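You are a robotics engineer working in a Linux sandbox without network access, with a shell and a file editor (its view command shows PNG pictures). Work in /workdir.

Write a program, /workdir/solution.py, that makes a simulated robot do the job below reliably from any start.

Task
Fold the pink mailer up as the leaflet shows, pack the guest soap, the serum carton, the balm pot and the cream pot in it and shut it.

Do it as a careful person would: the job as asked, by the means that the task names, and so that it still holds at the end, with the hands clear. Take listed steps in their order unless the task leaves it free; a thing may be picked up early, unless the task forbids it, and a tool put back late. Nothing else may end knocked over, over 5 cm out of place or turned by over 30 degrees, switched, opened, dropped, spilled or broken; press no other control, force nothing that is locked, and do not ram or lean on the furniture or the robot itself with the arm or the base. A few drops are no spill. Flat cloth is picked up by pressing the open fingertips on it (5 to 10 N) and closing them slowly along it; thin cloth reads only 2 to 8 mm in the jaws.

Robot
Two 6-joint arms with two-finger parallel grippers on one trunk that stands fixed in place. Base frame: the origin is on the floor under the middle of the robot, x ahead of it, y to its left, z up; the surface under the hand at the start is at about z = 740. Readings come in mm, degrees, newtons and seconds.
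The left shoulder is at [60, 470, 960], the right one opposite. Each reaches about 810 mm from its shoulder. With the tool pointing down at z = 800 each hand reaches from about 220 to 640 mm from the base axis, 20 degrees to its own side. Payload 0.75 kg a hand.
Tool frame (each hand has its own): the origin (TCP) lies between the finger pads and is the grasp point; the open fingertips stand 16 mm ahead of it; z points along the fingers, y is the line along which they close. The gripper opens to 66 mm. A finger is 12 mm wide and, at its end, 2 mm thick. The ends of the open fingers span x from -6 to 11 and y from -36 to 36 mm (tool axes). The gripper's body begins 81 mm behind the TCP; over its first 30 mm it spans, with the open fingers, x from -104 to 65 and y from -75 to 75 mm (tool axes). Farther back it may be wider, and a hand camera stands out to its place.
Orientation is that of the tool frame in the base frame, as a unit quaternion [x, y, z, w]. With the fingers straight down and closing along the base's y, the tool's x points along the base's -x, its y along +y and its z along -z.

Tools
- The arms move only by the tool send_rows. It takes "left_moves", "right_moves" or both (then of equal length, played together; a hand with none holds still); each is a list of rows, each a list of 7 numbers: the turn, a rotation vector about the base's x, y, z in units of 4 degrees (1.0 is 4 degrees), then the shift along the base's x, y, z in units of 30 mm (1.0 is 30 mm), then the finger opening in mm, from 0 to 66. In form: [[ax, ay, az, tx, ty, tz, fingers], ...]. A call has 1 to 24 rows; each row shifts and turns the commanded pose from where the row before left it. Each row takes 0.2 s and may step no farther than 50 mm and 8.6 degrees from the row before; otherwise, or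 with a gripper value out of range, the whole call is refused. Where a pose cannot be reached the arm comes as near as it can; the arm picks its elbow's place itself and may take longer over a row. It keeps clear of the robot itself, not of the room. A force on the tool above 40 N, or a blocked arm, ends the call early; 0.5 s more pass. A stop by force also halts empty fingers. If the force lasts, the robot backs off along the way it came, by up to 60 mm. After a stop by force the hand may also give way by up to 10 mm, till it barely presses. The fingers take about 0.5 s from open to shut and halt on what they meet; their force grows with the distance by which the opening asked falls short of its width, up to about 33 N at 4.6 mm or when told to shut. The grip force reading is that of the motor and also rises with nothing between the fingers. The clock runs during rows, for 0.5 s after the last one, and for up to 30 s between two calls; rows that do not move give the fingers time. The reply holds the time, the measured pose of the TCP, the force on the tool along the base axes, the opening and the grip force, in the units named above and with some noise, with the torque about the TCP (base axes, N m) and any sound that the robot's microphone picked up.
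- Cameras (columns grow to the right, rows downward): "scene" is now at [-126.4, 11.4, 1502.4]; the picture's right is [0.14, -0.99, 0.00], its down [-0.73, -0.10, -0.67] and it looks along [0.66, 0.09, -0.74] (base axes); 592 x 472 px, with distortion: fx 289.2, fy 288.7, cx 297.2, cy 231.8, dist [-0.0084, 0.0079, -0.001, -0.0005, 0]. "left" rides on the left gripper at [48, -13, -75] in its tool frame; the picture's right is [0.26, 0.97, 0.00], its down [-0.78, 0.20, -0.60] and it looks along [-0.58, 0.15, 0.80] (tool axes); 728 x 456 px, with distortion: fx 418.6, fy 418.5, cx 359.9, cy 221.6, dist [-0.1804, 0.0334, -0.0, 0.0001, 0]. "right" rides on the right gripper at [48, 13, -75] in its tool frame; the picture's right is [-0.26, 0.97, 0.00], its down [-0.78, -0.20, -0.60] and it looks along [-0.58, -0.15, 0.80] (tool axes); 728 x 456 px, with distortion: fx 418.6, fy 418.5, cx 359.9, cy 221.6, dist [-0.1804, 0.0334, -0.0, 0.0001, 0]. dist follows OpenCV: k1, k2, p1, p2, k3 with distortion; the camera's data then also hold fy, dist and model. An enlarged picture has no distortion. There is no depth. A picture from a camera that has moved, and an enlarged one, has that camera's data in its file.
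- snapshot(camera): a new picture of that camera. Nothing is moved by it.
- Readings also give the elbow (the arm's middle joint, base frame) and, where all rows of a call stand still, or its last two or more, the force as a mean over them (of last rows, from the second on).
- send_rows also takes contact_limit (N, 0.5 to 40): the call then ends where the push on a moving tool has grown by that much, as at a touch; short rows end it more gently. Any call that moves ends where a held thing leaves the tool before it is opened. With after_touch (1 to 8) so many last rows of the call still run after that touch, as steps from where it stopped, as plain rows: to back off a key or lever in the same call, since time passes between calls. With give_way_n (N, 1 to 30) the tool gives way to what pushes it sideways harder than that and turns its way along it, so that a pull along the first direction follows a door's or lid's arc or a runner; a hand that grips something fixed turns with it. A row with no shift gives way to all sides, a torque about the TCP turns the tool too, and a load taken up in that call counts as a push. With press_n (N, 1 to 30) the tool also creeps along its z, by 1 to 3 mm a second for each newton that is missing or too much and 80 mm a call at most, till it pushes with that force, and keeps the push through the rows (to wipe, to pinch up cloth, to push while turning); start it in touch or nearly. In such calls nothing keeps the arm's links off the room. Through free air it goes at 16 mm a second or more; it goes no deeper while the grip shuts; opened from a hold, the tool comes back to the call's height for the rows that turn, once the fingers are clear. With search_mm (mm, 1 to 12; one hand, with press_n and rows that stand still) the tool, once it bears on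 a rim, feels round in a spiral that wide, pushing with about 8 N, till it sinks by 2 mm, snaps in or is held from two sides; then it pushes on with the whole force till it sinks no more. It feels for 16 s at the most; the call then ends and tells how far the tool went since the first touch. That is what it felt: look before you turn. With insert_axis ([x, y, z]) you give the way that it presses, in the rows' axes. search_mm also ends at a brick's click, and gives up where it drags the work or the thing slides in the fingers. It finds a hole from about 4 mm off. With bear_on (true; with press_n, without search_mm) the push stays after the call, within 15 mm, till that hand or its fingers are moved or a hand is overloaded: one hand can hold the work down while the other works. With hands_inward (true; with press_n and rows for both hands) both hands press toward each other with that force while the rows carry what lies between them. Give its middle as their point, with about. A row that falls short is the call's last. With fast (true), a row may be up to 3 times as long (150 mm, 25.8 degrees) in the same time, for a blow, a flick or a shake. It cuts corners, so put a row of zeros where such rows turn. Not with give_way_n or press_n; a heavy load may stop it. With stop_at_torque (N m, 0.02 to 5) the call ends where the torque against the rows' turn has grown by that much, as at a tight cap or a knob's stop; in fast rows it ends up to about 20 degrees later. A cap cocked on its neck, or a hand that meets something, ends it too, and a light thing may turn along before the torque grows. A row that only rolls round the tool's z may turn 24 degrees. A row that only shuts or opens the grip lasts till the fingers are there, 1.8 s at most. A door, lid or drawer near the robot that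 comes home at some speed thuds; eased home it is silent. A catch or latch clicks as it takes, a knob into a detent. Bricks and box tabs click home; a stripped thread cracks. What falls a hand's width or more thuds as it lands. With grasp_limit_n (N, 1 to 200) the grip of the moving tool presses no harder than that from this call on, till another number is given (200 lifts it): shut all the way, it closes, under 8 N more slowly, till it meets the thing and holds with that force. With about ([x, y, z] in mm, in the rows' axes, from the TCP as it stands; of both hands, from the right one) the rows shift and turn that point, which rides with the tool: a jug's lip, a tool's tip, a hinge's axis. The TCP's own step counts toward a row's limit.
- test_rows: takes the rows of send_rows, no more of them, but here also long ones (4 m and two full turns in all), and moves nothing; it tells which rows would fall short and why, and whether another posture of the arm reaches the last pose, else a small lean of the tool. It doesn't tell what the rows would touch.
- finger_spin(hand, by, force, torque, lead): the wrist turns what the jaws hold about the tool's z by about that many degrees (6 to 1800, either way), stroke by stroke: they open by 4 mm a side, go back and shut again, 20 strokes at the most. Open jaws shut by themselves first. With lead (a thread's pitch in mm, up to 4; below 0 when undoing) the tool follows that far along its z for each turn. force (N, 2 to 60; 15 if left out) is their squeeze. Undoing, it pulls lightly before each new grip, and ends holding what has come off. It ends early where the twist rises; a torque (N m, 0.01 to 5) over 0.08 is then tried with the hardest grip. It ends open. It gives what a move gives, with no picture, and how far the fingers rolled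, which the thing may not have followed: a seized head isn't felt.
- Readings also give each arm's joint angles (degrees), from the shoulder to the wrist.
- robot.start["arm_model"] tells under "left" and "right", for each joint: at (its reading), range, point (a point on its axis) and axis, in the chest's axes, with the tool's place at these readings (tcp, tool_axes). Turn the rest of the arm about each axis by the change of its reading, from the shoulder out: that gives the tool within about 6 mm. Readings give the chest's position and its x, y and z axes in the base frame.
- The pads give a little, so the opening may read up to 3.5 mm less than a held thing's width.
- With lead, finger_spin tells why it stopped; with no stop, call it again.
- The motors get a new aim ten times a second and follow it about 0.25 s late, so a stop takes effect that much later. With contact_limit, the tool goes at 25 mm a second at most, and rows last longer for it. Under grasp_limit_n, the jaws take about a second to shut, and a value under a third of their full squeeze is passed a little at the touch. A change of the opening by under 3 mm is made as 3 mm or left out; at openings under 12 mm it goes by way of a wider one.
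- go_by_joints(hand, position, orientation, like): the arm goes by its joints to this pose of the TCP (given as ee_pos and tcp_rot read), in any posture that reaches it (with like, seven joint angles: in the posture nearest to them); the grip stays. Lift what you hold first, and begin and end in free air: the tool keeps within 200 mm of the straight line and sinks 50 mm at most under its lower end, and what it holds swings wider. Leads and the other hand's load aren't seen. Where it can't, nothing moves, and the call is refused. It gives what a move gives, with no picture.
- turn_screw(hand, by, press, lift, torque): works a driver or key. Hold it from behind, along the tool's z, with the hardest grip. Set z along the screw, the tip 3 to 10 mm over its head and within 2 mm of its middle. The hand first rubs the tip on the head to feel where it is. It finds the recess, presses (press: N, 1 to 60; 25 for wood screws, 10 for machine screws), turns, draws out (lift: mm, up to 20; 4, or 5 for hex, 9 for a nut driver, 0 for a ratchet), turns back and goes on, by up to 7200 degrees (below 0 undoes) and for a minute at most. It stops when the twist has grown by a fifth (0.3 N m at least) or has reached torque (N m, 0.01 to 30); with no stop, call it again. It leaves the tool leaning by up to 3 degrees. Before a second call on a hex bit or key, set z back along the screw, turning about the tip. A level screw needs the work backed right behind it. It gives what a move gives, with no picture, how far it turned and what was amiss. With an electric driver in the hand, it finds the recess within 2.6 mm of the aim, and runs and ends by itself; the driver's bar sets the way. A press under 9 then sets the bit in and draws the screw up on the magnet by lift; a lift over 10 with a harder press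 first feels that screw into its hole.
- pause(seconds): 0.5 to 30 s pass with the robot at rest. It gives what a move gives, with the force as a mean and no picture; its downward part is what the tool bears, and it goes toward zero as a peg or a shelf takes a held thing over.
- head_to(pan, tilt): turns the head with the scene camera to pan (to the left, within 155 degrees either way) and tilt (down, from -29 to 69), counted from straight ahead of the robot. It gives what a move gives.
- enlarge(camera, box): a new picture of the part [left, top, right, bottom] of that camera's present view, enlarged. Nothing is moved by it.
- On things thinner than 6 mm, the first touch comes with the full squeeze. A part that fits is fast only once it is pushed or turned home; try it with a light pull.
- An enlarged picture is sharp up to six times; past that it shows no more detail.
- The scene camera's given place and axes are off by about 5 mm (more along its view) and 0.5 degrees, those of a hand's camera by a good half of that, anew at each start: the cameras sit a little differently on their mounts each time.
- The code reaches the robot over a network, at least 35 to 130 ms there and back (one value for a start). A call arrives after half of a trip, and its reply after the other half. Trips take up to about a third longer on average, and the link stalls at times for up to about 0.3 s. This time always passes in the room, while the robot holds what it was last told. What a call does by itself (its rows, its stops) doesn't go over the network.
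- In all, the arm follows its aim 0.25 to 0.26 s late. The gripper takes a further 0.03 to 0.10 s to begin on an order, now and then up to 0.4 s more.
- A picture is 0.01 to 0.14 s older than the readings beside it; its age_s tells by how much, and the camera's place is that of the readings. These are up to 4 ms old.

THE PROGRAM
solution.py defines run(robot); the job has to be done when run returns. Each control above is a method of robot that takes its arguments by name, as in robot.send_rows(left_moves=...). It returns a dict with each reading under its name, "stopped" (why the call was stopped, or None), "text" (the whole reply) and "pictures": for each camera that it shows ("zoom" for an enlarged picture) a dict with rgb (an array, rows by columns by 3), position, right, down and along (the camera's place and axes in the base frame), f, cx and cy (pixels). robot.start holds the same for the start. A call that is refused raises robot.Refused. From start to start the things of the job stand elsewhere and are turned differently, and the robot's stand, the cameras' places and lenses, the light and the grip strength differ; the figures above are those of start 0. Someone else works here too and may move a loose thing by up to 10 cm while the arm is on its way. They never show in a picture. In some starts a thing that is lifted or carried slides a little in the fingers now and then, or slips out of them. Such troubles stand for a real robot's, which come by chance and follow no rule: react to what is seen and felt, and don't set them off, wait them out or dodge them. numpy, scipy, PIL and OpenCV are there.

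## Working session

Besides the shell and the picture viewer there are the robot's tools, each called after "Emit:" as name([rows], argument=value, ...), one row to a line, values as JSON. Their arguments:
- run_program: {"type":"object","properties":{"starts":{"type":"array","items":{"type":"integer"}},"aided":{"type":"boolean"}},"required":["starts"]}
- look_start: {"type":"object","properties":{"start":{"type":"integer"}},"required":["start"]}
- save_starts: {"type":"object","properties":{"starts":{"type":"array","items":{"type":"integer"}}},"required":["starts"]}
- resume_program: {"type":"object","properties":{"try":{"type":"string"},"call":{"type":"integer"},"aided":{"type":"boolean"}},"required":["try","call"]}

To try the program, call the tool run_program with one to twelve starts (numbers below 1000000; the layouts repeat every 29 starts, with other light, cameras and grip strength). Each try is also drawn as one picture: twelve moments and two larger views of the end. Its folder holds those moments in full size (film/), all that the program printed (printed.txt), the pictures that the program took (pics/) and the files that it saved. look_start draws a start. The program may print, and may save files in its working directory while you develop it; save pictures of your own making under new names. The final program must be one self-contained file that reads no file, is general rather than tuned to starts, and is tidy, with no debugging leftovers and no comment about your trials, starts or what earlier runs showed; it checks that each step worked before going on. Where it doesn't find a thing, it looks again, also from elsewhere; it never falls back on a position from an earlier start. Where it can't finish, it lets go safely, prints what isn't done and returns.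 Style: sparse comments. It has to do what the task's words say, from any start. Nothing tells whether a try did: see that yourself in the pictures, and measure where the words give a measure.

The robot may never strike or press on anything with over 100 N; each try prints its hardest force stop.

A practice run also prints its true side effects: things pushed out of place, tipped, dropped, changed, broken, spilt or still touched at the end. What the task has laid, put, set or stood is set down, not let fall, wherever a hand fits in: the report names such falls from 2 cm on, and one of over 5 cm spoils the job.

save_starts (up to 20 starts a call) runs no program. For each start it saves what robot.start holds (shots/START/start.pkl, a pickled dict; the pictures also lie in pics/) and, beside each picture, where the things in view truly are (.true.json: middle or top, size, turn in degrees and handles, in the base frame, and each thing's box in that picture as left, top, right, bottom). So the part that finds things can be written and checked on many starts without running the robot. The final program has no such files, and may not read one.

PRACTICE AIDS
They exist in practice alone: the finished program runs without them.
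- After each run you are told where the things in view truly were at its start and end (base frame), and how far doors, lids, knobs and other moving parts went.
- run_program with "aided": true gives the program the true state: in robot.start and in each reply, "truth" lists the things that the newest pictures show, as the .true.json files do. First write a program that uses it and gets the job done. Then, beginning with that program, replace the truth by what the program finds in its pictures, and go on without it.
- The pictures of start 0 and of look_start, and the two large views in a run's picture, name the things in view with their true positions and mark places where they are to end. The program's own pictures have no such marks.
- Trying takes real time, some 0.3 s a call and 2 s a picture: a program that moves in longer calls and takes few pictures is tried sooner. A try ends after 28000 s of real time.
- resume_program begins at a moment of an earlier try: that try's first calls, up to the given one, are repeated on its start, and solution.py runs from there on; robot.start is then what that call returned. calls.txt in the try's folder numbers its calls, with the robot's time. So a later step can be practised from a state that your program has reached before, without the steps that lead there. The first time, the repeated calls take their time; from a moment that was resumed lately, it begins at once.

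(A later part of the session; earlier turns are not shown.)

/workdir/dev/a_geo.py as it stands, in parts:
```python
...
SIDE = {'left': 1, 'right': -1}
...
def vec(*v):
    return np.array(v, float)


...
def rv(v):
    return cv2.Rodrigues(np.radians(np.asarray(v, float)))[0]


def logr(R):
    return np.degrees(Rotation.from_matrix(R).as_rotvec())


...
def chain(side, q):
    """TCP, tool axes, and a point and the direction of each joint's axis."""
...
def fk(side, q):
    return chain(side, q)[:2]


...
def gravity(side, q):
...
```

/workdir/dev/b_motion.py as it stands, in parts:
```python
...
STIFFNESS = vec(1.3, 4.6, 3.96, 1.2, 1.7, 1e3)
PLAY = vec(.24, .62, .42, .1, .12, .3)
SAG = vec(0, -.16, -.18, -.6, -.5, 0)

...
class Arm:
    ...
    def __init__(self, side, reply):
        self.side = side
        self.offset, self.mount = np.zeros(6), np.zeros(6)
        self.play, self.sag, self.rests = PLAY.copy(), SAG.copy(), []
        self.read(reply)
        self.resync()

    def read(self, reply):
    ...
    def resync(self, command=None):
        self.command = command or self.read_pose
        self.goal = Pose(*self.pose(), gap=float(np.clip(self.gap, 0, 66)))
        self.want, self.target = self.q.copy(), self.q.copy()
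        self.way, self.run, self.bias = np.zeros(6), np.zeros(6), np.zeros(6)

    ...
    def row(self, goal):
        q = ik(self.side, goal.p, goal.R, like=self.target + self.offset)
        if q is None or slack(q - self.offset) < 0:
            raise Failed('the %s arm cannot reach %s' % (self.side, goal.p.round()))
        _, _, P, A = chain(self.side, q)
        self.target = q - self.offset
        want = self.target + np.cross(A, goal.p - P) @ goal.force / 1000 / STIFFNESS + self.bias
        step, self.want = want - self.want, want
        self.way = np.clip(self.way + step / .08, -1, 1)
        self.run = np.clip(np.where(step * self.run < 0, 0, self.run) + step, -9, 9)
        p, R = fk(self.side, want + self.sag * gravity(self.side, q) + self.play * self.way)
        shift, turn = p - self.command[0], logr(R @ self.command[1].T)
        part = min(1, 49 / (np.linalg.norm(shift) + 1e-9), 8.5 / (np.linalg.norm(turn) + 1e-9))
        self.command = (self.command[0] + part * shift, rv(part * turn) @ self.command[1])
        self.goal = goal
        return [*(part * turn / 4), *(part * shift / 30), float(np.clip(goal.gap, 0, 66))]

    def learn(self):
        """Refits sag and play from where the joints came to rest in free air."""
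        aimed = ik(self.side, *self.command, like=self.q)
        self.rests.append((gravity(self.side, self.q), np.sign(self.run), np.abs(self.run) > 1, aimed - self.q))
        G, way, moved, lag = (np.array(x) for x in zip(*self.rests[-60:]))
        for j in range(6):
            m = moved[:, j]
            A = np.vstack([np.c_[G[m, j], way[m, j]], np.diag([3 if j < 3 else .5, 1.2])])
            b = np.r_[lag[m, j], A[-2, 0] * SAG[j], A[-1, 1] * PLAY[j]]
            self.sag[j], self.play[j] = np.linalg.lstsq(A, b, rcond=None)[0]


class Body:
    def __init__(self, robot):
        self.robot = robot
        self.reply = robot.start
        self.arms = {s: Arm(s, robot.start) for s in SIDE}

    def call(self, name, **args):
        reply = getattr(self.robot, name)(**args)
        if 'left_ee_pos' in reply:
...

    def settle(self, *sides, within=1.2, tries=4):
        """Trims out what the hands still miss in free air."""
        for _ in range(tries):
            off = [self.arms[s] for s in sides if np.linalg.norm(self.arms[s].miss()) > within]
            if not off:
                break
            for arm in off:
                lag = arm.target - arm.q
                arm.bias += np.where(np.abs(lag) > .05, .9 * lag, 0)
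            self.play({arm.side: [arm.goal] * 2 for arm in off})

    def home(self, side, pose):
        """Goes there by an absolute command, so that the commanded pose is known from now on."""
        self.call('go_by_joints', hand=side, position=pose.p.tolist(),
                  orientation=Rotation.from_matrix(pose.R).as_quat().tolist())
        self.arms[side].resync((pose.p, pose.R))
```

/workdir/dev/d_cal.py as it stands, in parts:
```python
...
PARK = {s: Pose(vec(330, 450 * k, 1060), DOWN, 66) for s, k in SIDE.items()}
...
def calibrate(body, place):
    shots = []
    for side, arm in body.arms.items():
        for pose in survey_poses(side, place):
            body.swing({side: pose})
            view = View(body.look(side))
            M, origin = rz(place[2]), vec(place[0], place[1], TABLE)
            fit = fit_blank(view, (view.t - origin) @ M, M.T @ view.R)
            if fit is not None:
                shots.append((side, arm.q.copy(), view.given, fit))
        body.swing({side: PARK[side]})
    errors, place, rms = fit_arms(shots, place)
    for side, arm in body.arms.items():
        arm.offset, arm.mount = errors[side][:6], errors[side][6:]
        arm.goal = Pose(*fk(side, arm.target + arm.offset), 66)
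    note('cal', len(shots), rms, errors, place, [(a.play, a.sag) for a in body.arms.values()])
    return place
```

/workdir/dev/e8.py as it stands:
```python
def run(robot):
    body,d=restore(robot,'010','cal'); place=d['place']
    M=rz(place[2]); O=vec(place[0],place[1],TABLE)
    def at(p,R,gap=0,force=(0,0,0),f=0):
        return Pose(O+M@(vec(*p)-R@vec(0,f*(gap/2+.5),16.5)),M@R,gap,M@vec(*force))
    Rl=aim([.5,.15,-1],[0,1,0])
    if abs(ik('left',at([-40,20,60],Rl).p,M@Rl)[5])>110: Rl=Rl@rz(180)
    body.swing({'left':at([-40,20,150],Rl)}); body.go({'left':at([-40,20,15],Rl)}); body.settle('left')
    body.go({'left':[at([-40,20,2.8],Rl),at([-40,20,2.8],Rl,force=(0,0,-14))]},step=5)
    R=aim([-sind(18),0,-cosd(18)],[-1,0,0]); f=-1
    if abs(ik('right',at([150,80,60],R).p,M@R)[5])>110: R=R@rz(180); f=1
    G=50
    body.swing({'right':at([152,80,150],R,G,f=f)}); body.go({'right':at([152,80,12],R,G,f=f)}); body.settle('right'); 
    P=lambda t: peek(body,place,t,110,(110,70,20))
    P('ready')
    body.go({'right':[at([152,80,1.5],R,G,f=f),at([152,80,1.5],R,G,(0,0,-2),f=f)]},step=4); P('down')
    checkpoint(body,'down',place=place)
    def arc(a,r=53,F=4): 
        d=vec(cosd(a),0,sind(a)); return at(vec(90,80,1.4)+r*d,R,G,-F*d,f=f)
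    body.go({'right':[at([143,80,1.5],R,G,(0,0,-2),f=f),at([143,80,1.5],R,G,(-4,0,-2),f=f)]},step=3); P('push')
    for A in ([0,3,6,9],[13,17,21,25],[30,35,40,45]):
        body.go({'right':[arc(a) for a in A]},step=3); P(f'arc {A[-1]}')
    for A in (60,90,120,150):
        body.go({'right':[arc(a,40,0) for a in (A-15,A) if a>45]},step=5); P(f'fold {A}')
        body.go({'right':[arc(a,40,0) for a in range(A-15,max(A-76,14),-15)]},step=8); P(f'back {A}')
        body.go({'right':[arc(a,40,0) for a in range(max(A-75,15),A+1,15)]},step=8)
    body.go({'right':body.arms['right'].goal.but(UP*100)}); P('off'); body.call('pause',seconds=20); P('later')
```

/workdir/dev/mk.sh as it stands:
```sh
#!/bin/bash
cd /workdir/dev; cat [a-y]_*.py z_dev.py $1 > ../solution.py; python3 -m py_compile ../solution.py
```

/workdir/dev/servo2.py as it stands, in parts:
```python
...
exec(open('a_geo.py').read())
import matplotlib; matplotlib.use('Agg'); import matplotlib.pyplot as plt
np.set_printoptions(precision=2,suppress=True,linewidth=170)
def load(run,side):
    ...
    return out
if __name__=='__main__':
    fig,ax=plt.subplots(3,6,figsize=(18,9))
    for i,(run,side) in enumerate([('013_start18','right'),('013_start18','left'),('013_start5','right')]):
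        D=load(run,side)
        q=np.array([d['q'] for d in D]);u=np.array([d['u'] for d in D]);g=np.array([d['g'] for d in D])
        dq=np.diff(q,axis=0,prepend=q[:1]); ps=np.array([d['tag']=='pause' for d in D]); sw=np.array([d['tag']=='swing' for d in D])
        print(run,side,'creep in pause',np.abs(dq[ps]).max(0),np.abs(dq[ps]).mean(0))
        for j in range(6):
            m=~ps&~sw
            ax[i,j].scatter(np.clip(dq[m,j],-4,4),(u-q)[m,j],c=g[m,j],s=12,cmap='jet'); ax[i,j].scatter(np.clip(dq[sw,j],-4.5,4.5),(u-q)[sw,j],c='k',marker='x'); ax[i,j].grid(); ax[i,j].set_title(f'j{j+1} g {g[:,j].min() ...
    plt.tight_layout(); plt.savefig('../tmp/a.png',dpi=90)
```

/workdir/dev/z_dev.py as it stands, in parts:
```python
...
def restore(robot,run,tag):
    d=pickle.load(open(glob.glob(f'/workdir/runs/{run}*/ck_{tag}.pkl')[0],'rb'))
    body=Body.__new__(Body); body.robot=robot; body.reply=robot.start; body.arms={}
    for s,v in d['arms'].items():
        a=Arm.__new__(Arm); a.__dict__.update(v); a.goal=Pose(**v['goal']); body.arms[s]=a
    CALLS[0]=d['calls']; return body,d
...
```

View /workdir/tmp/a.png

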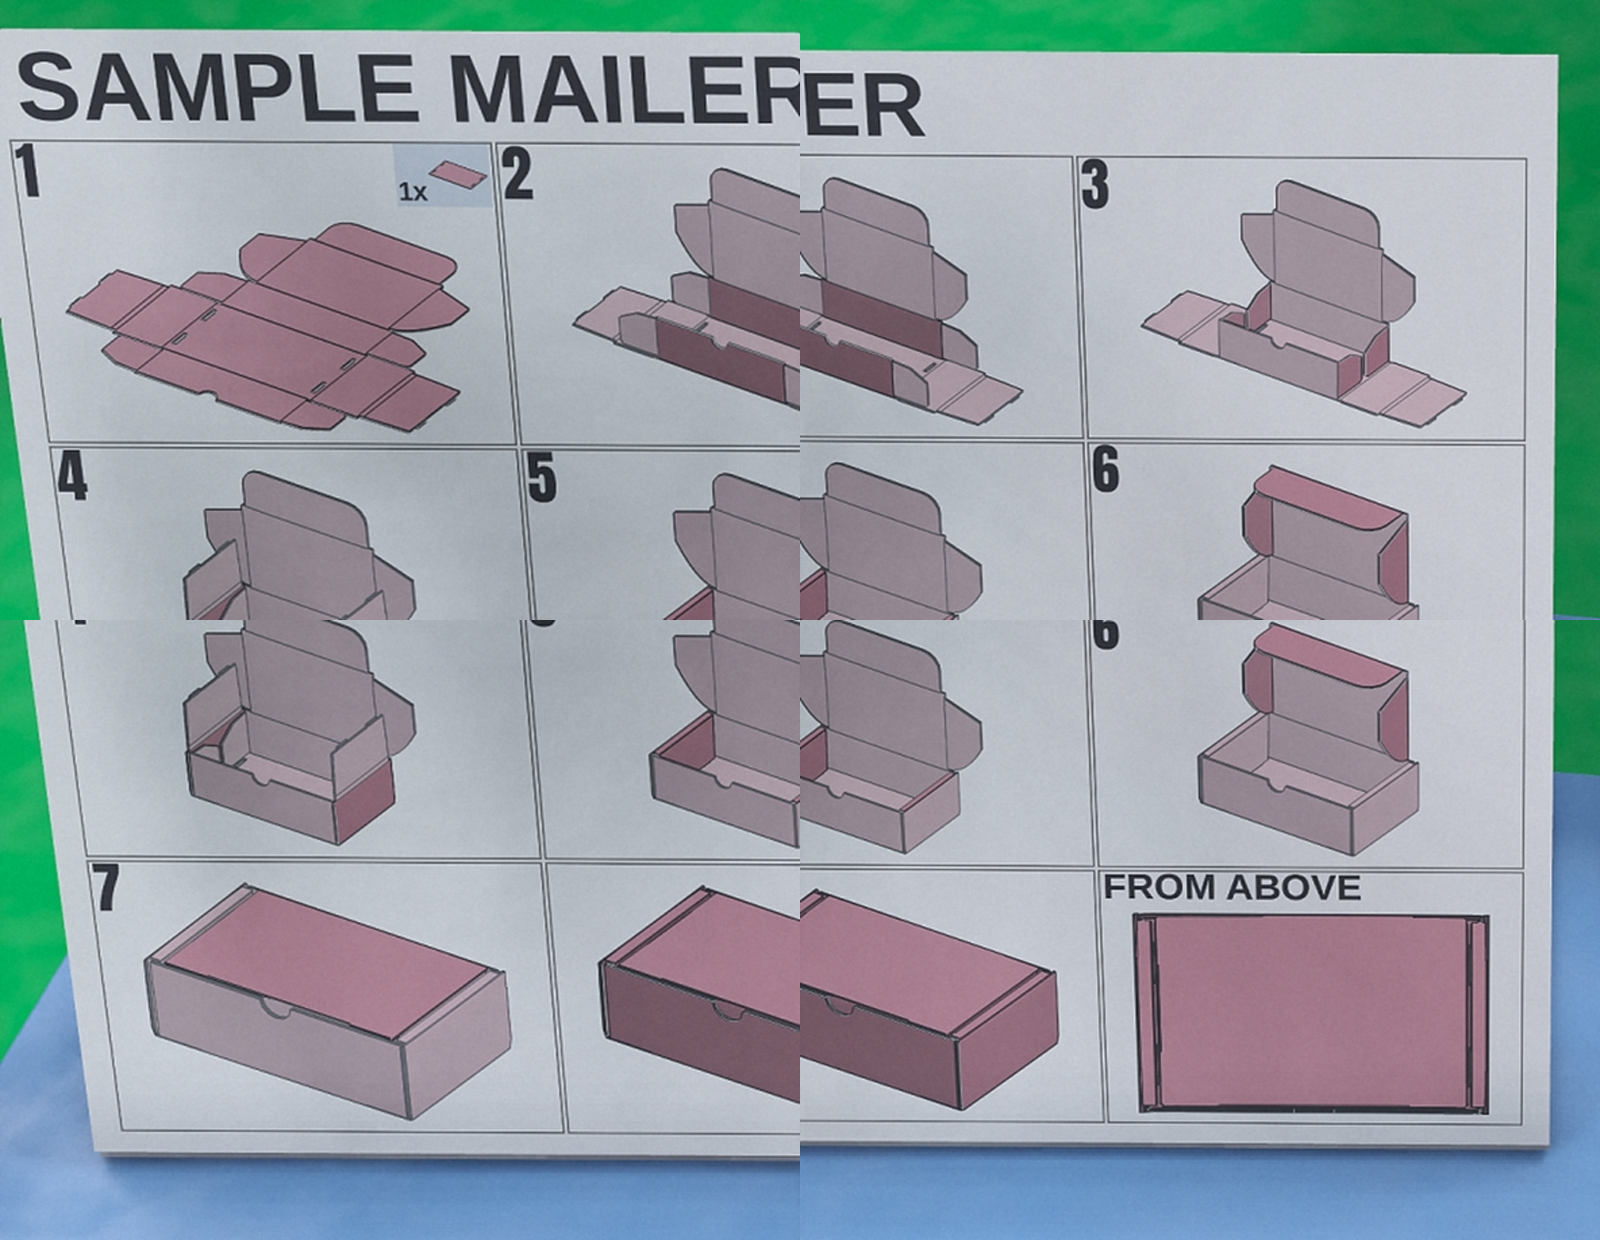

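```bash
cd /workdir/dev && cat > plot.py <<'E'
import cv2,numpy as np
def panel(x,y,c=None,title='',w=280,h=240,line=False):
    im=np.full((h,w,3),255,np.uint8); x=np.asarray(x,float);y=np.asarray(y,float)
    x0,x1,y0,y1=x.min(),x.max()+1e-9,y.min(),y.max()+1e-9
    X=lambda v:int(30+(v-x0)/(x1-x0)*(w-40)); Y=lambda v:int(h-16-(v-y0)/(y1-y0)*(h-36))
    if x0<0<x1: cv2.line(im,(X(0),0),(X(0),h),(200,)*3)
    if y0<0<y1: cv2.line(im,(0,Y(0)),(w,Y(0)),(200,)*3)
    c=np.zeros(len(x)) if c is None else np.asarray(c,float)
    col=cv2.applyColorMap((255*(c-c.min())/(np.ptp(c)+1e-9)).astype(np.uint8),cv2.COLORMAP_JET)[:,0]
    for i,(a,b,k) in enumerate(zip(x,y,col)):
        cv2.circle(im,(X(a),Y(b)),2,[int(v*.85) for v in k],-1)
        if line and i: cv2.line(im,(X(x[i-1]),Y(y[i-1])),(X(a),Y(b)),(150,)*3)
    for t,p in ((title,(40,12)),(f'{y1:.2f}',(0,26)),(f'{y0:.2f}',(0,h-16)),(f'{x0:.1f}',(25,h-3)),(f'{x1:.1f}',(w-35,h-3))): cv2.putText(im,t,p,0,.38,(0,0,0),1)
    cv2.rectangle(im,(0,0),(w-1,h-1),(0,0,0)); return im
def grid(ps,cols,out='/workdir/tmp/a.png'):
    while len(ps)%cols: ps.append(np.zeros_like(ps[0]))
    cv2.imwrite(out,np.vstack([np.hstack(ps[i:i+cols]) for i in range(0,len(ps),cols)]))
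E
python3 - <<'E'
s=open('servo2.py').read()
s=s.replace("import matplotlib; matplotlib.use('Agg'); import matplotlib.pyplot as plt","from plot import *")
s=s[:s.index("if __name__")]+'''if __name__=='__main__':
    P=[]
    for i,(run,side) in enumerate([('013_start18','right'),('013_start18','left'),('013_start5','right')]):
        D=load(run,side)
        q=np.array([d['q'] for d in D]);u=np.array([d['u'] for d in D]);g=np.array([d['g'] for d in D])
        dq=np.diff(q,axis=0,prepend=q[:1]); ps=np.array([d['tag']=='pause' for d in D]); sw=np.array([d['tag']=='swing' for d in D])
        print(run,side,'creep in pause',np.abs(dq[ps]).max(0),np.abs(dq[ps]).mean(0))
        for j in range(6):
            m=~ps; m[0]=False
            P.append(panel(np.where(sw,np.clip(dq[:,j],-4.6,4.6),np.clip(dq[:,j],-4,4))[m],(u-q)[m,j],g[m,j],f'j{j+1} g {g[:,j].min():.1f}..{g[:,j].max():.1f}'))
    grid(P,6)
'''
open('servo2.py','w').write(s)
E
python3 servo2.py
```

```text
013_start18 right creep in pause [0.11 0.23 0.35 0.21 0.34 0.22] [0.02 0.04 0.08 0.04 0.07 0.05]
013_start18 left creep in pause [0.08 0.14 0.21 0.26 0.22 0.11] [0.01 0.02 0.05 0.03 0.05 0.02]
013_start5 right creep in pause [0.18 0.25 0.34 0.38 0.41 0.6 ] [0.03 0.05 0.06 0.06 0.06 0.08]
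```

View /workdir/tmp/a.png

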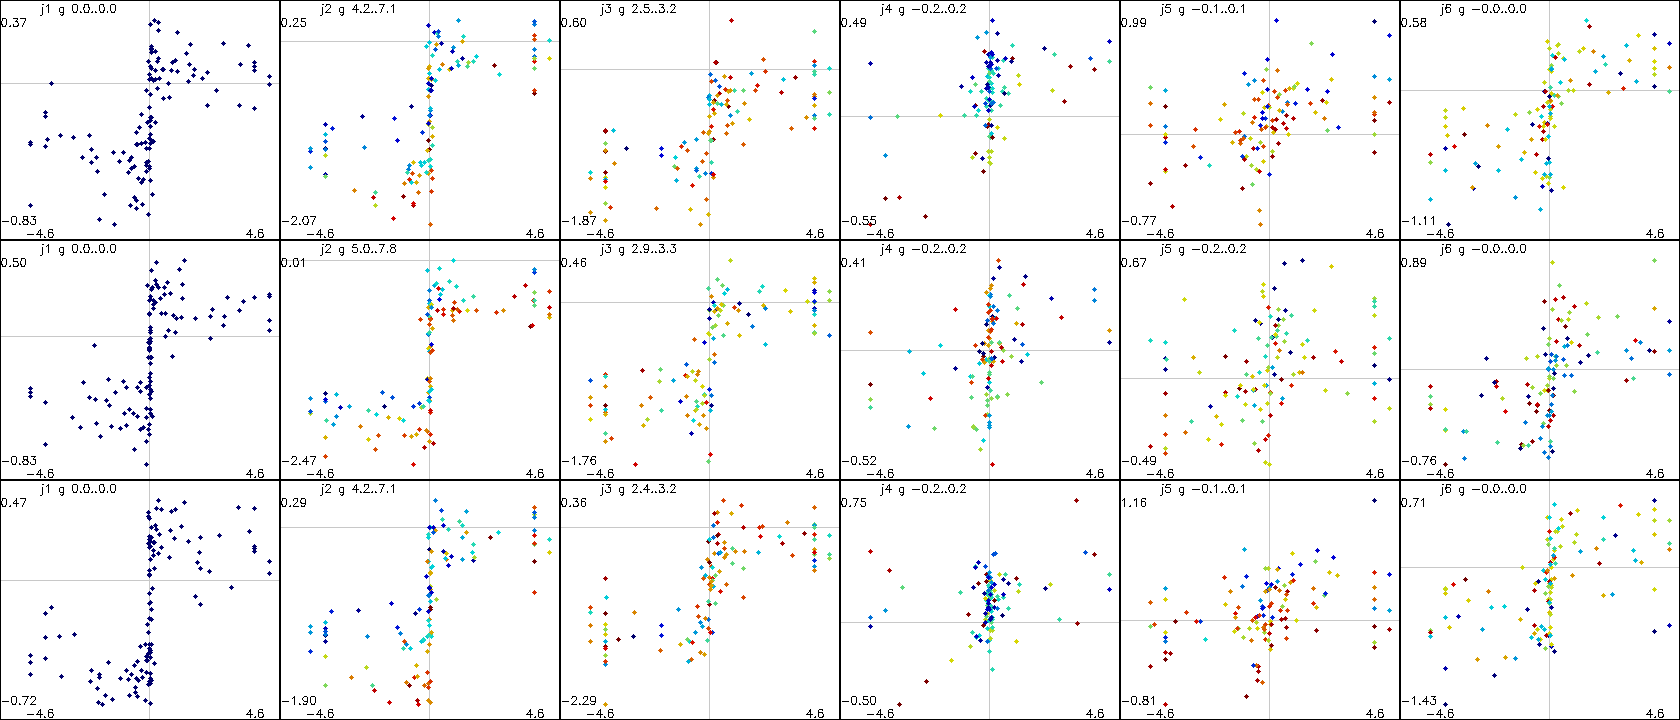

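```bash
cd /workdir/dev && cat > servo3.py <<'E'
from servo2 import *
P=[]
for run,side in [('013_start18','right'),('013_start47','right'),('013_start5','left')]:
    D=load(run,side)
    q=np.array([d['q'] for d in D]);u=np.array([d['u'] for d in D]);g=np.array([d['g'] for d in D])
    tau=[]
    for d in D:
        p,R,Pj,A=chain(side,d['q']); tau.append(np.cross(A,p-Pj)@d['F']/1000+A@np.array(d['T']))
    tau=np.array(tau); ps=np.array([d['tag']=='pause' for d in D]); t=np.arange(len(D))
    for j in range(6):
        A=np.c_[tau[:,j],g[:,j],np.ones(len(q))]; e=(u-q)[:,j]
        c=np.linalg.lstsq(A,e,rcond=None)[0]; r=e-A@c
        print(run,side,j+1,c,'rms',r.std().round(3),r[ps].std().round(3),'tau sd',tau[:,j].std().round(2))
        P.append(panel(tau[:,j],e-A[:,1]*c[1],t,f'j{j+1}'))
grid(P,6)
D=load('013_start18','right');D2=load('013_start47','right')
for a,b in list(zip(D,D2))[18:40]: print(a['tag'],a['u']-a['q'],b['u']-b['q'])
E
python3 servo3.py
```

```text
013_start18 right 1 [-0.33  0.   -0.18] rms 0.289 0.279 tau sd 0.23
013_start18 right 2 [-0.07 -0.21  0.36] rms 0.596 0.561 tau sd 0.28
013_start18 right 3 [-0.58  0.03 -0.83] rms 0.352 0.365 tau sd 0.65
013_start18 right 4 [-0.03 -0.81  0.08] rms 0.171 0.167 tau sd 0.11
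013_start18 right 5 [ 0.09 -1.68  0.18] rms 0.282 0.238 tau sd 0.38
013_start18 right 6 [-6.36  3.64 -0.15] rms 0.318 0.294 tau sd 0.03
013_start47 right 1 [-0.29  0.   -0.2 ] rms 0.296 0.308 tau sd 0.21
013_start47 right 2 [-0.12 -0.19  0.3 ] rms 0.588 0.563 tau sd 0.29
013_start47 right 3 [-0.62  0.04 -0.83] rms 0.309 0.226 tau sd 0.63
013_start47 right 4 [ 0.15 -0.72  0.09] rms 0.195 0.18 tau sd 0.11
013_start47 right 5 [ 0.13 -1.78  0.11] rms 0.243 0.178 tau sd 0.38
013_start47 right 6 [-7.7   1.51 -0.2 ] rms 0.336 0.345 tau sd 0.03
013_start5 left 1 [-0.31  0.   -0.06] rms 0.274 0.269 tau sd 0.24
013_start5 left 2 [ 0.38 -0.02 -1.12] rms 0.657 0.551 tau sd 0.35
013_start5 left 3 [-0.59 -0.88  2.22] rms 0.272 0.218 tau sd 0.83
013_start5 left 4 [-0.21 -0.07 -0.08] rms 0.196 0.17 tau sd 0.1
013_start5 left 5 [ 0.14 -0.82  0.11] rms 0.254 0.221 tau sd 0.51
013_start5 left 6 [-5.9   2.33 -0.05] rms 0.27 0.241 tau sd 0.03
swing [ 0.02 -1.43 -0.27  0.13  0.26 -0.01] [ 0.11 -1.39 -0.13  0.06 -0.02  0.23]
(np.int64(20), np.int64(2)) [ 0.12 -0.27 -0.25  0.23 -0.11 -0.  ] [ 0.24 -0.19 -0.41  0.23 -0.03  0.12]
pause [ 0.12 -0.27 -0.25  0.23 -0.11 -0.  ] [ 0.25 -0.21 -0.4   0.23 -0.02  0.13]
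(np.int64(40), np.int64(25)) [ 0.03 -1.51  0.46  0.21 -0.62  0.25] [ 0.35 -1.21 -0.27  0.04  0.03  0.59]
(np.int64(40), np.int64(25)) [-0.52 -0.17 -0.89  0.23 -0.08 -0.41] [-0.35 -0.06 -1.15  0.02  0.05 -0.44]
(np.int64(40), np.int64(5)) [-0.17 -0.37 -0.98 -0.21  0.17 -0.17] [-0.19 -0.22 -1.03 -0.21  0.07 -0.2 ]
(np.int64(8), np.int64(5)) [ 0.36 -1.42 -0.31 -0.24  0.12  0.38] [ 0.31 -1.23 -0.17 -0.19  0.04  0.31]
(np.int64(3), np.int64(2)) [ 0.34 -1.4  -0.27 -0.21 -0.1   0.35] [ 0.21 -1.19 -0.41 -0.13 -0.08  0.29]
pause [ 0.34 -1.4  -0.27 -0.21 -0.1   0.35] [ 0.22 -1.18 -0.42 -0.13 -0.08  0.3 ]
(np.int64(3), np.int64(2)) [ 0.31 -1.37 -0.39 -0.18  0.25  0.31] [ 0.33 -1.2  -0.51 -0.28  0.26  0.49]
(np.int64(8), np.int64(5)) [ 0.2  -0.54 -0.42 -0.18  0.03  0.17] [ 0.27 -0.37 -0.61 -0.21  0.2   0.27]
(np.int64(20), np.int64(2)) [ 0.3  -1.21 -0.41 -0.24  0.26  0.32] [ 0.2  -1.3  -0.33 -0.13  0.21  0.17]
(np.int64(3), np.int64(5)) [-0.34 -0.79 -0.75 -0.01  0.37 -0.21] [-0.28 -0.82 -0.68 -0.06  0.09 -0.26]
(np.int64(20), np.int64(2)) [-0.04 -0.06 -0.6   0.01 -0.03 -0.  ] [-0.1  -0.13 -0.24 -0.26 -0.43  0.18]
pause [-0.11 -0.07 -0.63  0.2   0.03 -0.17] [-0.1  -0.13 -0.24 -0.26 -0.43  0.18]
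(np.int64(40), np.int64(5)) [ 0.1  -0.17 -1.14  0.16  0.05  0.35] [ 0.24 -0.35 -0.85 -0.03 -0.23  0.69]
(np.int64(8), np.int64(25)) [-0.26 -1.08 -0.09 -0.06 -0.32 -0.27] [-0.4  -1.2   0.07  0.05 -0.59 -0.1 ]
(np.int64(40), np.int64(12)) [-0.31 -1.46 -0.06 -0.11 -0.3  -0.38] [-0.36 -1.4  -0.01  0.12 -0.55 -0.22]
swing [-0.41 -0.19 -1.32 -0.    0.28 -0.6 ] [-0.43 -0.23 -1.21 -0.    0.21 -0.51]
(np.int64(3), np.int64(25)) [-0.18 -0.32 -0.98 -0.11  0.13 -0.19] [-0.4  -0.3  -0.93  0.11 -0.11 -0.5 ]
pause [-0.18 -0.33 -0.96 -0.1   0.12 -0.18] [-0.42 -0.25 -0.99  0.14  0.01 -0.42]
(np.int64(20), np.int64(2)) [ 0.21 -1.86  0.12 -0.1   0.1   0.21] [ 0.   -1.7   0.06  0.14 -0.06 -0.11]
```

View /workdir/tmp/a.png

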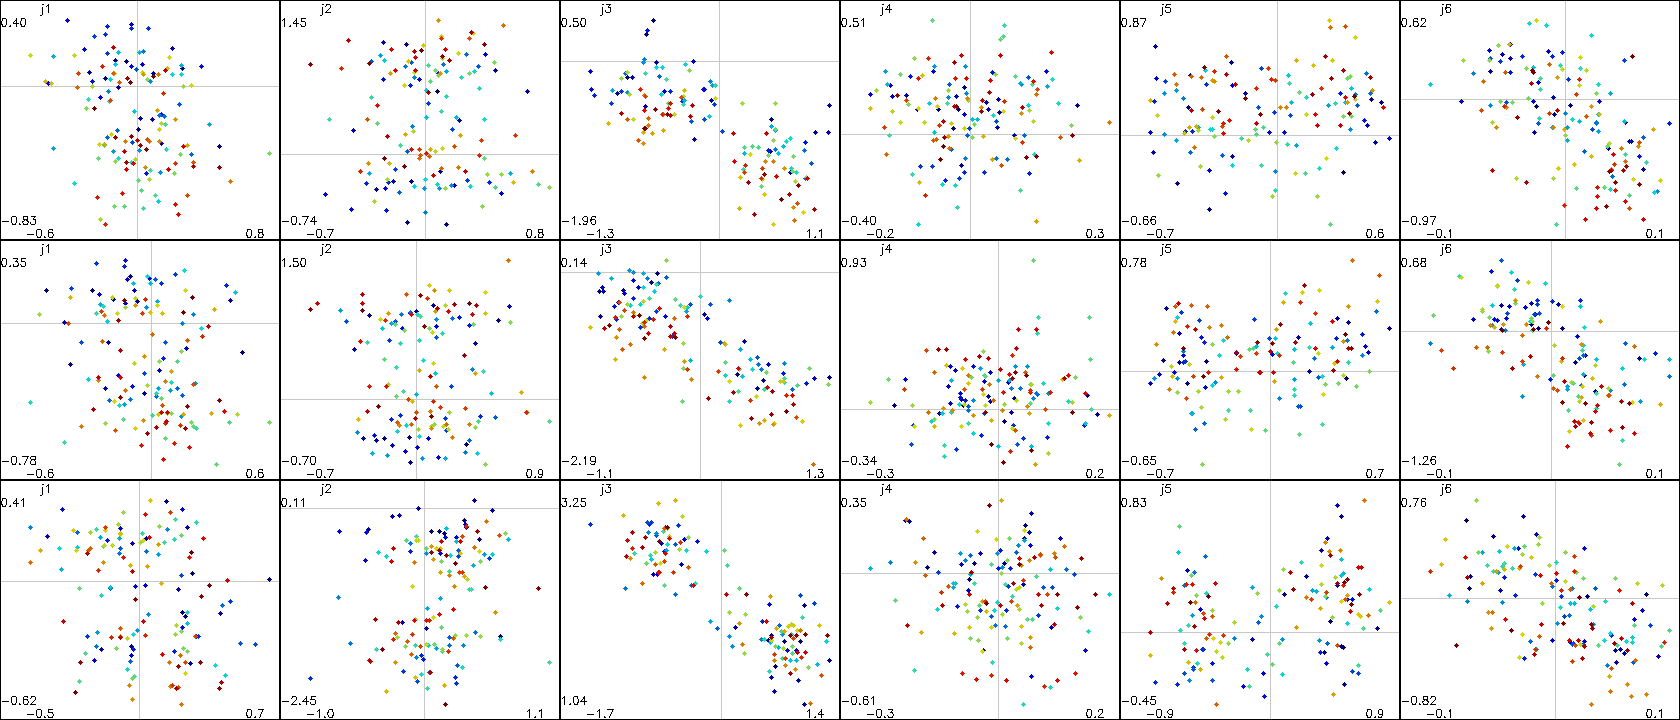

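```bash
cd /workdir/dev && cat > servo4.py <<'E'
from servo2 import *
PLAY=vec(.28,.62,.45,.12,.12,.33); SAG=vec(0,-.16,-.18,-.6,-.8,0)
def predict(D,side,play=PLAY,sag=SAG):
    q=D[0]['q'].copy(); out=[q.copy()]
    for d in D[1:]:
        for u in d['rows']:
            c=u-sag*gravity(side,u); q=np.clip(q,c-play,c+play)
        out.append(q.copy())
    return np.array(out)
if __name__=='__main__':
  P=[]
  for run,side in [('013_start18','right'),('013_start47','right'),('013_start18','left'),('013_start5','left')]:
    D=load(run,side); Q=predict(D,side); R=[]
    for d,q in zip(D,Q):
        (p0,R0),(p1,R1)=fk(side,q),fk(side,d['q']); R.append(np.r_[p1-p0,logr(R1@R0.T)])
    R=np.array(R); sw=np.array([2 if d['tag']=='swing' else 1 if d['tag']=='pause' else 0 for d in D])
    for j in range(6): P.append(panel(np.arange(len(R)),R[:,j],sw,'x y z rx ry rz'.split()[j],line=True,h=200))
  grid(P,6)
E
python3 servo4.py; grep -m3 -n "send_rows" ../runs/013_start18/calls.txt | cut -c1-300; ls ../runs/013_start18
```

```text
3:3 9.0 s send_rows
4:4 10.0 s send_rows
5:5 11.5 s send_rows
calls.txt
film
film.png
log.pkl
out.txt
pics
printed.txt
solution.py
```

View /workdir/tmp/a.png

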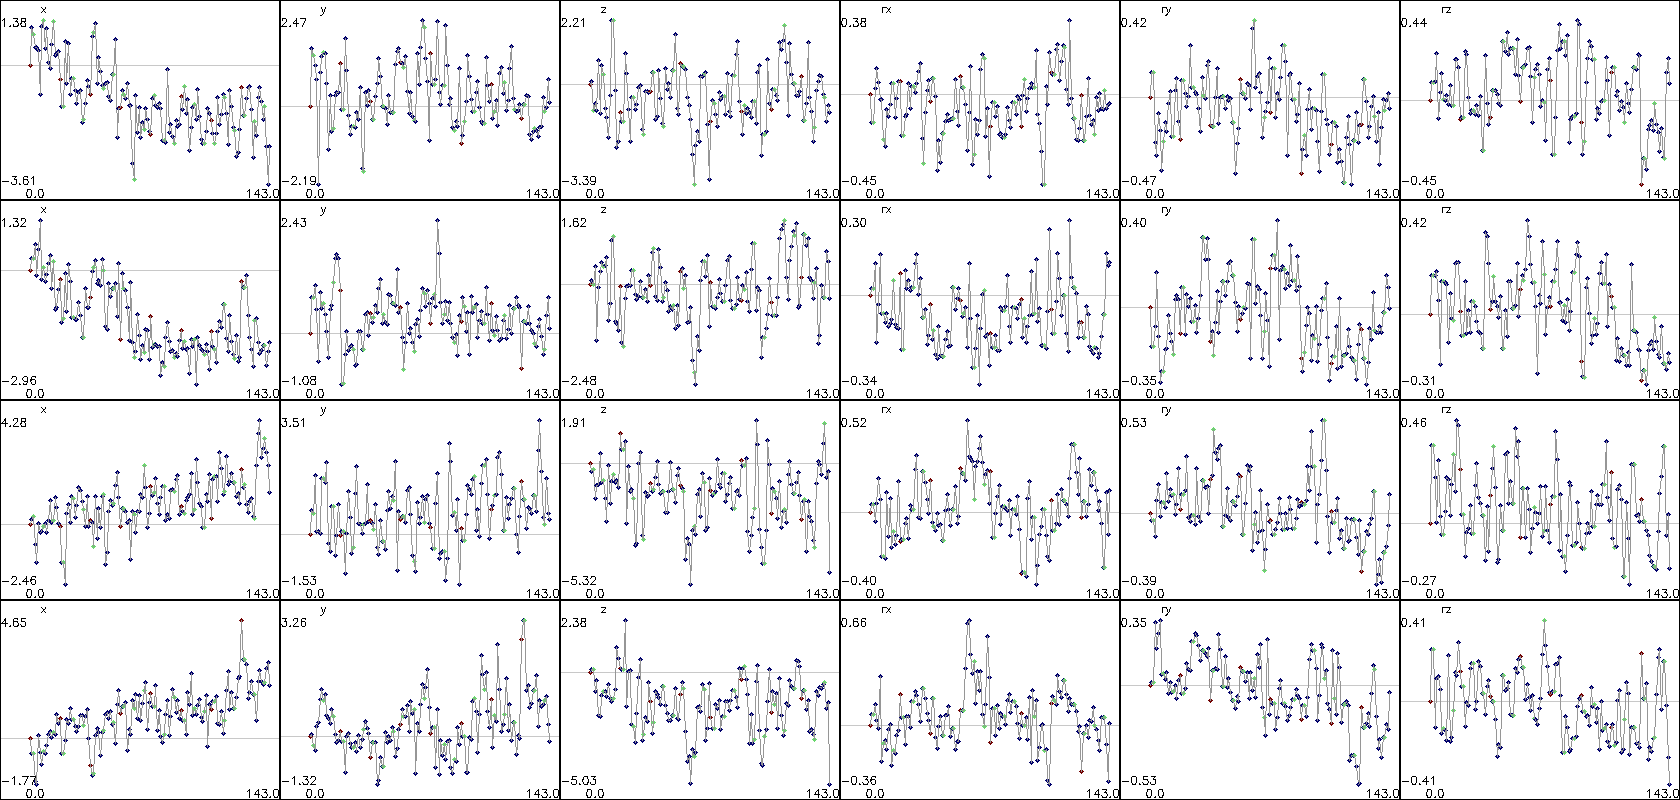

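```bash
cd /workdir/dev && cat > servo5.py <<'E'
from servo2 import *
from scipy.ndimage import gaussian_filter1d
def prep(run,side):
    D=load(run,side)
    for d in D: d['G']=np.array([gravity(side,u) for u in d['rows']])
    J=[]
    for d in D:
        p,R,P,A=chain(side,d['q']); J.append(np.radians(np.vstack([np.cross(A,p-P).T,200*A.T])))
    return D,np.array(J),np.array([d['q'] for d in D])
def resid(x,data,smooth=8):
    D,J,Q=data; play,sag,load_,over=x[:6],x[6:12],x[12:18],x[18:24]
    q=D[0]['q'].copy(); out=[q.copy()]; last=D[0]['u']
    for d in D[1:]:
        for u,g in zip(d['rows'],d['G']):
            c=u-sag*g; w=play+load_*np.abs(g)-over*np.tanh(np.abs(u-last)/2); last=u; q=np.clip(q,c-w,c+w)
        out.append(q.copy())
    r=np.einsum('nij,nj->ni',J,Q-np.array(out))[1:]
    return r
def detrend(r): return r-gaussian_filter1d(r,12,axis=0,mode='reflect')*vec(1,1,.7,1,1,1)
x0=np.r_[.28,.62,.45,.12,.12,.33,0,-.16,-.18,-.6,-.8,0,np.zeros(12)]
ALL=[]
for run in ('013_start18','013_start47','013_start5'):
  for side in SIDE:
    data=prep(run,side); ALL.append(data)
    f=least_squares(lambda y:np.r_[detrend(resid(np.r_[y,np.zeros(12)],data)).ravel(),(y-x0[:12])*.5],x0[:12],diff_step=.02)
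    print(run,side,f.x,detrend(resid(np.r_[f.x,np.zeros(12)],data)).std(0))
for n in (12,18,24):
    f=least_squares(lambda y:np.concatenate([detrend(resid(np.r_[y,np.zeros(24-n)],d)).ravel() for d in ALL]+[(y-x0[:n])*2]),x0[:n]+1e-2,diff_step=.02)
    print(f.x.reshape(-1,6).round(3), np.vstack([detrend(resid(np.r_[f.x,np.zeros(24-n)],d)) for d in ALL]).std(0),[resid(np.r_[f.x,np.zeros(24-n)],d)[:30,:3].mean(0) for d in ALL])
E
python3 servo5.py
```

```text
013_start18 left [ 0.34  0.74  0.46  0.09  0.06  0.29 -0.   -0.2  -0.13 -0.34 -0.54 -1.84] [0.75 0.75 0.97 0.49 0.44 0.46]
013_start18 right [ 0.25  0.58  0.38  0.08  0.13  0.3  -0.   -0.17 -0.17 -1.33 -0.73  0.14] [0.64 0.79 0.92 0.46 0.46 0.58]
013_start47 left [ 0.33  0.77  0.5   0.12  0.1   0.28  0.   -0.2  -0.11 -0.4  -0.4  -0.87] [0.58 0.57 0.79 0.51 0.47 0.44]
013_start47 right [ 0.27  0.59  0.4   0.11  0.13  0.35 -0.   -0.16 -0.2  -0.62 -0.09 -0.43] [0.52 0.51 0.7  0.38 0.44 0.46]
013_start5 left [ 0.28  0.74  0.51  0.13  0.09  0.27  0.   -0.2  -0.12 -0.49 -0.4   0.46] [0.66 0.63 0.9  0.49 0.45 0.45]
013_start5 right [ 0.37  0.6   0.52  0.09  0.13  0.4   0.   -0.15 -0.24 -1.06 -0.5   0.78] [0.62 0.66 0.9  0.42 0.57 0.51]
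[[ 0.31  0.68  0.46  0.1   0.11  0.32]
 [ 0.   -0.18 -0.17 -0.71 -0.39  0.04]] [0.71 0.7  1.02 0.5  0.53 0.53] [array([-0.15,  0.65, -0.01]), array([-0.21,  0.3 ,  0.38]), array([0.21, 0.04, 0.15]), array([-0.66,  0.24,  0.58]), array([-0.17,  0.29,  0.17]), array([-0.26, -0.71,  0.93])]
[[ 0.31 -0.06  0.01  0.1   0.1   0.32]
 [ 0.   -0.18 -0.18 -0.71 -0.46  0.09]
 [-0.    0.12  0.15  0.02  0.08 -0.09]] [0.7  0.69 0.76 0.45 0.48 0.53] [array([ 0.01,  0.46, -0.08]), array([0.01, 0.44, 0.3 ]), array([ 0.36, -0.15,  0.08]), array([-0.44,  0.37,  0.5 ]), array([-0.02,  0.09,  0.1 ]), array([-0.04, -0.58,  0.85])]
[[ 0.35 -0.08 -0.04  0.09  0.06  0.29]
 [-0.   -0.18 -0.18 -0.7  -0.56  0.01]
 [-0.    0.12  0.15  0.02  0.14 -0.09]
 [ 0.14 -0.06 -0.12 -0.12 -0.15 -0.12]] [0.68 0.65 0.76 0.44 0.47 0.51] [array([0.08, 0.39, 0.04]), array([0.14, 0.53, 0.35]), array([ 0.44, -0.23,  0.2 ]), array([-0.31,  0.47,  0.56]), array([0.06, 0.01, 0.22]), array([ 0.09, -0.48,  0.9 ])]
```

```bash
cd /workdir/dev && python3 - <<'E'
s=open('b_motion.py').read()
s=s.replace('''PLAY = vec(.24, .62, .42, .1, .12, .3)
SAG = vec(0, -.16, -.18, -.6, -.5, 0)''','''PLAY = vec(.29, 0, 0, .08, .09, .3)
PLAY_PER_LOAD = vec(0, .105, .145, 0, 0, 0)
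SAG = vec(0, -.18, -.18, -.7, -.45, 0)''')
s=s.replace("        self.play, self.sag, self.rests = PLAY.copy(), SAG.copy(), []\n","")
s=s.replace("self.way, self.run, self.bias = np.zeros(6), np.zeros(6), np.zeros(6)","self.way, self.bias = np.zeros(6), np.zeros(6)")
a=s.index("        want = self.target + np.cross"); b=s.index("        shift, turn = p - self.command[0]")
s=s[:a]+'''        weight, push = gravity(self.side, q), np.cross(A, goal.p - P) @ goal.force / 1000
        want = self.target + push / STIFFNESS
        self.way, self.want = np.clip(self.way + (want - self.want) / .04, -1, 1), want
        play = PLAY + PLAY_PER_LOAD * np.abs(weight - push)
        p, R = fk(self.side, want + self.bias + SAG * weight + play * self.way)
'''+s[b:]
a=s.index("    def learn(self):"); b=s.index("class Body")
s=s[:a]+'''    def learn(self, gain=.3):
        """The robot's commanded pose drifts; a rest in free air shows where to."""
        (p, R), (p0, R0) = self.read_pose, fk(self.side, self.target - self.bias)
        self.command = (self.command[0] + gain * (p - p0), rv(gain * logr(R @ R0.T)) @ self.command[1])

    def trim(self):
        short = self.target - self.q
        self.bias += short * np.where(short * self.way > 0, .9, .4)
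        self.want = self.want - short * (np.abs(short) > .06)


'''+s[b:]
s=s.replace("fk(self.side, self.target - self.bias)","fk(self.side, self.target + self.bias)")
s=s.replace('''                lag = arm.target - arm.q
                arm.bias += np.where(np.abs(lag) > .05, .9 * lag, 0)
''','''                arm.trim()
''')
s=s.replace("within=1.2, tries=4","within=1.1, tries=3")
open('b_motion.py','w').write(s)
s=open('d_cal.py').read()
s=s.replace(", [(a.play, a.sag) for a in body.arms.values()])",")")
open('d_cal.py','w').write(s)
s=open('e8.py').read()
s=s.replace("body,d=restore(robot,'010','cal'); place=d['place']","body,d=restore(robot,'010','cal'); place=d['place']\n    for s in SIDE: body.home(s,PARK[s])")
s=s.replace("at([152,80,1.5],R,G,f=f),at([152,80,1.5],R,G,(0,0,-2),f=f)","at([150,80,0],R,G,f=f),at([150,80,0],R,G,(0,0,-3),f=f)")
s=s.replace("at([143,80,1.5],R,G,(0,0,-2),f=f),at([143,80,1.5],R,G,(-4,0,-2),f=f)","at([143,80,0],R,G,(-1,0,-3),f=f),at([143,80,0],R,G,(-6,0,-2),f=f)")
s=s.replace("def arc(a,r=53,F=4): ","def arc(a,r=53,F=5): ").replace("vec(90,80,1.4)","vec(90,80,.5)")
open('e8.py','w').write(s)
E
./mk.sh e8.py
```

```text
(no output)
```

Emit:
resume_program(try="010_start18", call=30, aided=true)

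```text
start 18: the program ran to its end; ended at 147 s after 49 calls; force stops 0; side effects: gift box is still touched; picture: runs/014_start18/film.png
truly, at the start (base frame, mm): pink mailer middle [367.0, -97.0, 741.0], turned -98.0 degrees; guest soap middle [462.0, 315.0, 758.0], turned 133.0 degrees; pink mailer inside top [371.0, -97.0, 743.0], turned -98.0 degrees; serum carton middle [331.0, 322.0, 759.0], turned 124.0 degrees; balm pot middle [402.0, 386.0, 757.0], turned 139.0 degrees; cream pot middle [389.0, 253.0, 759.0], turned 117.0 degrees; sample board middle [396.0, 320.0, 744.0], turned 129.0 degrees; pink mailer left front ear middle [298.0, 28.0, 741.0], turned to -0.0 degrees (shut 90.0, open 0.0); mailer leaflet middle [650.0, 275.0, 873.0], turned -90.0 degrees; pink mailer front wall middle [282.0, -86.0, 741.0], turned to 0.0 degrees (shut 90.0, open 0.0); pink mailer left outer wall middle [383.0, 25.0, 741.0], turned to -0.0 degrees (shut 90.0, open 0.0); pink mailer left wall top middle [387.0, 57.0, 741.0], turned to 0.0 degrees (shut 90.0, open 0.0); pink mailer left inner wall middle [391.0, 88.0, 741.0], turned to 0.0 degrees (shut 90.0, open 0.0); pink mailer left back ear middle [465.0, 6.0, 741.0], turned to 0.0 degrees (shut 90.0, open 0.0); pink mailer right front ear middle [268.0, -200.0, 741.0], turned to -0.0 degrees (shut 90.0, open 0.0); pink mailer back wall middle [452.0, -108.0, 741.0], turned to -0.0 degrees (shut 90.0, open 0.0)
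truly, at the end (base frame, mm): pink mailer middle [367.0, -95.0, 741.0], turned -97.0 degrees; guest soap middle [462.0, 315.0, 758.0], turned 133.0 degrees; pink mailer inside top [371.0, -95.0, 743.0], turned -97.0 degrees; serum carton middle [331.0, 322.0, 759.0], turned 124.0 degrees; balm pot middle [402.0, 386.0, 757.0], turned 139.0 degrees; cream pot middle [389.0, 253.0, 759.0], turned 117.0 degrees; pink mailer left outer wall middle [382.0, 27.0, 742.0], turned to 0.0 degrees (shut 90.0, open 0.0); pink mailer back wall middle [452.0, -105.0, 741.0], turned to 0.0 degrees (shut 90.0, open 0.0); pink mailer left back ear middle [464.0, 9.0, 742.0], turned to 0.0 degrees (shut 90.0, open 0.0); pink mailer left wall top middle [385.0, 59.0, 742.0], turned to -0.0 degrees (shut 90.0, open 0.0); pink mailer front wall middle [282.0, -84.0, 742.0], turned to 0.0 degrees (shut 90.0, open 0.0); pink mailer left front ear middle [297.0, 29.0, 742.0], turned to 0.0 degrees (shut 90.0, open 0.0); pink mailer left inner wall middle [389.0, 91.0, 742.0], turned to -0.0 degrees (shut 90.0, open 0.0); pink mailer lid middle [535.0, -115.0, 741.0], turned to -0.0 degrees (shut 90.0, open 0.0); pink mailer right back ear middle [437.0, -219.0, 742.0], turned to 0.1 degrees (shut 90.0, open 0.0); pink mailer left lid wing middle [549.0, -12.0, 742.0], turned to 0.0 degrees (shut 90.0, open 0.0)
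truly, parts that move: pink mailer left front ear turns from 90 (shut) to 0 (open) degrees: -0 at the start, -0 to -0 on the way, 0 at the end; pink mailer front wall turns from 90 (shut) to 0 (open) degrees: 0 at the start, 0 to 0 on the way, 0 at the end; pink mailer left outer wall turns from 90 (shut) to 0 (open) degrees: -0 at the start, -0 to -0 on the way, 0 at the end; pink mailer left wall top turns from 90 (shut) to 0 (open) degrees: 0 at the start, 0 to 0 on the way, -0 at the end; pink mailer left inner wall turns from 90 (shut) to 0 (open) degrees: 0 at the start, 0 to 0 on the way, -0 at the end; pink mailer left back ear turns from 90 (shut) to 0 (open) degrees: 0 at the start, 0 to 0 on the way, 0 at the end; pink mailer right front ear turns from 90 (shut) to 0 (open) degrees: -0 at the start, -0 to -0 on the way, -0 at the end; pink mailer back wall turns from 90 (shut) to 0 (open) degrees: -0 at the start, -0 to -0 on the way, 0 at the end
```

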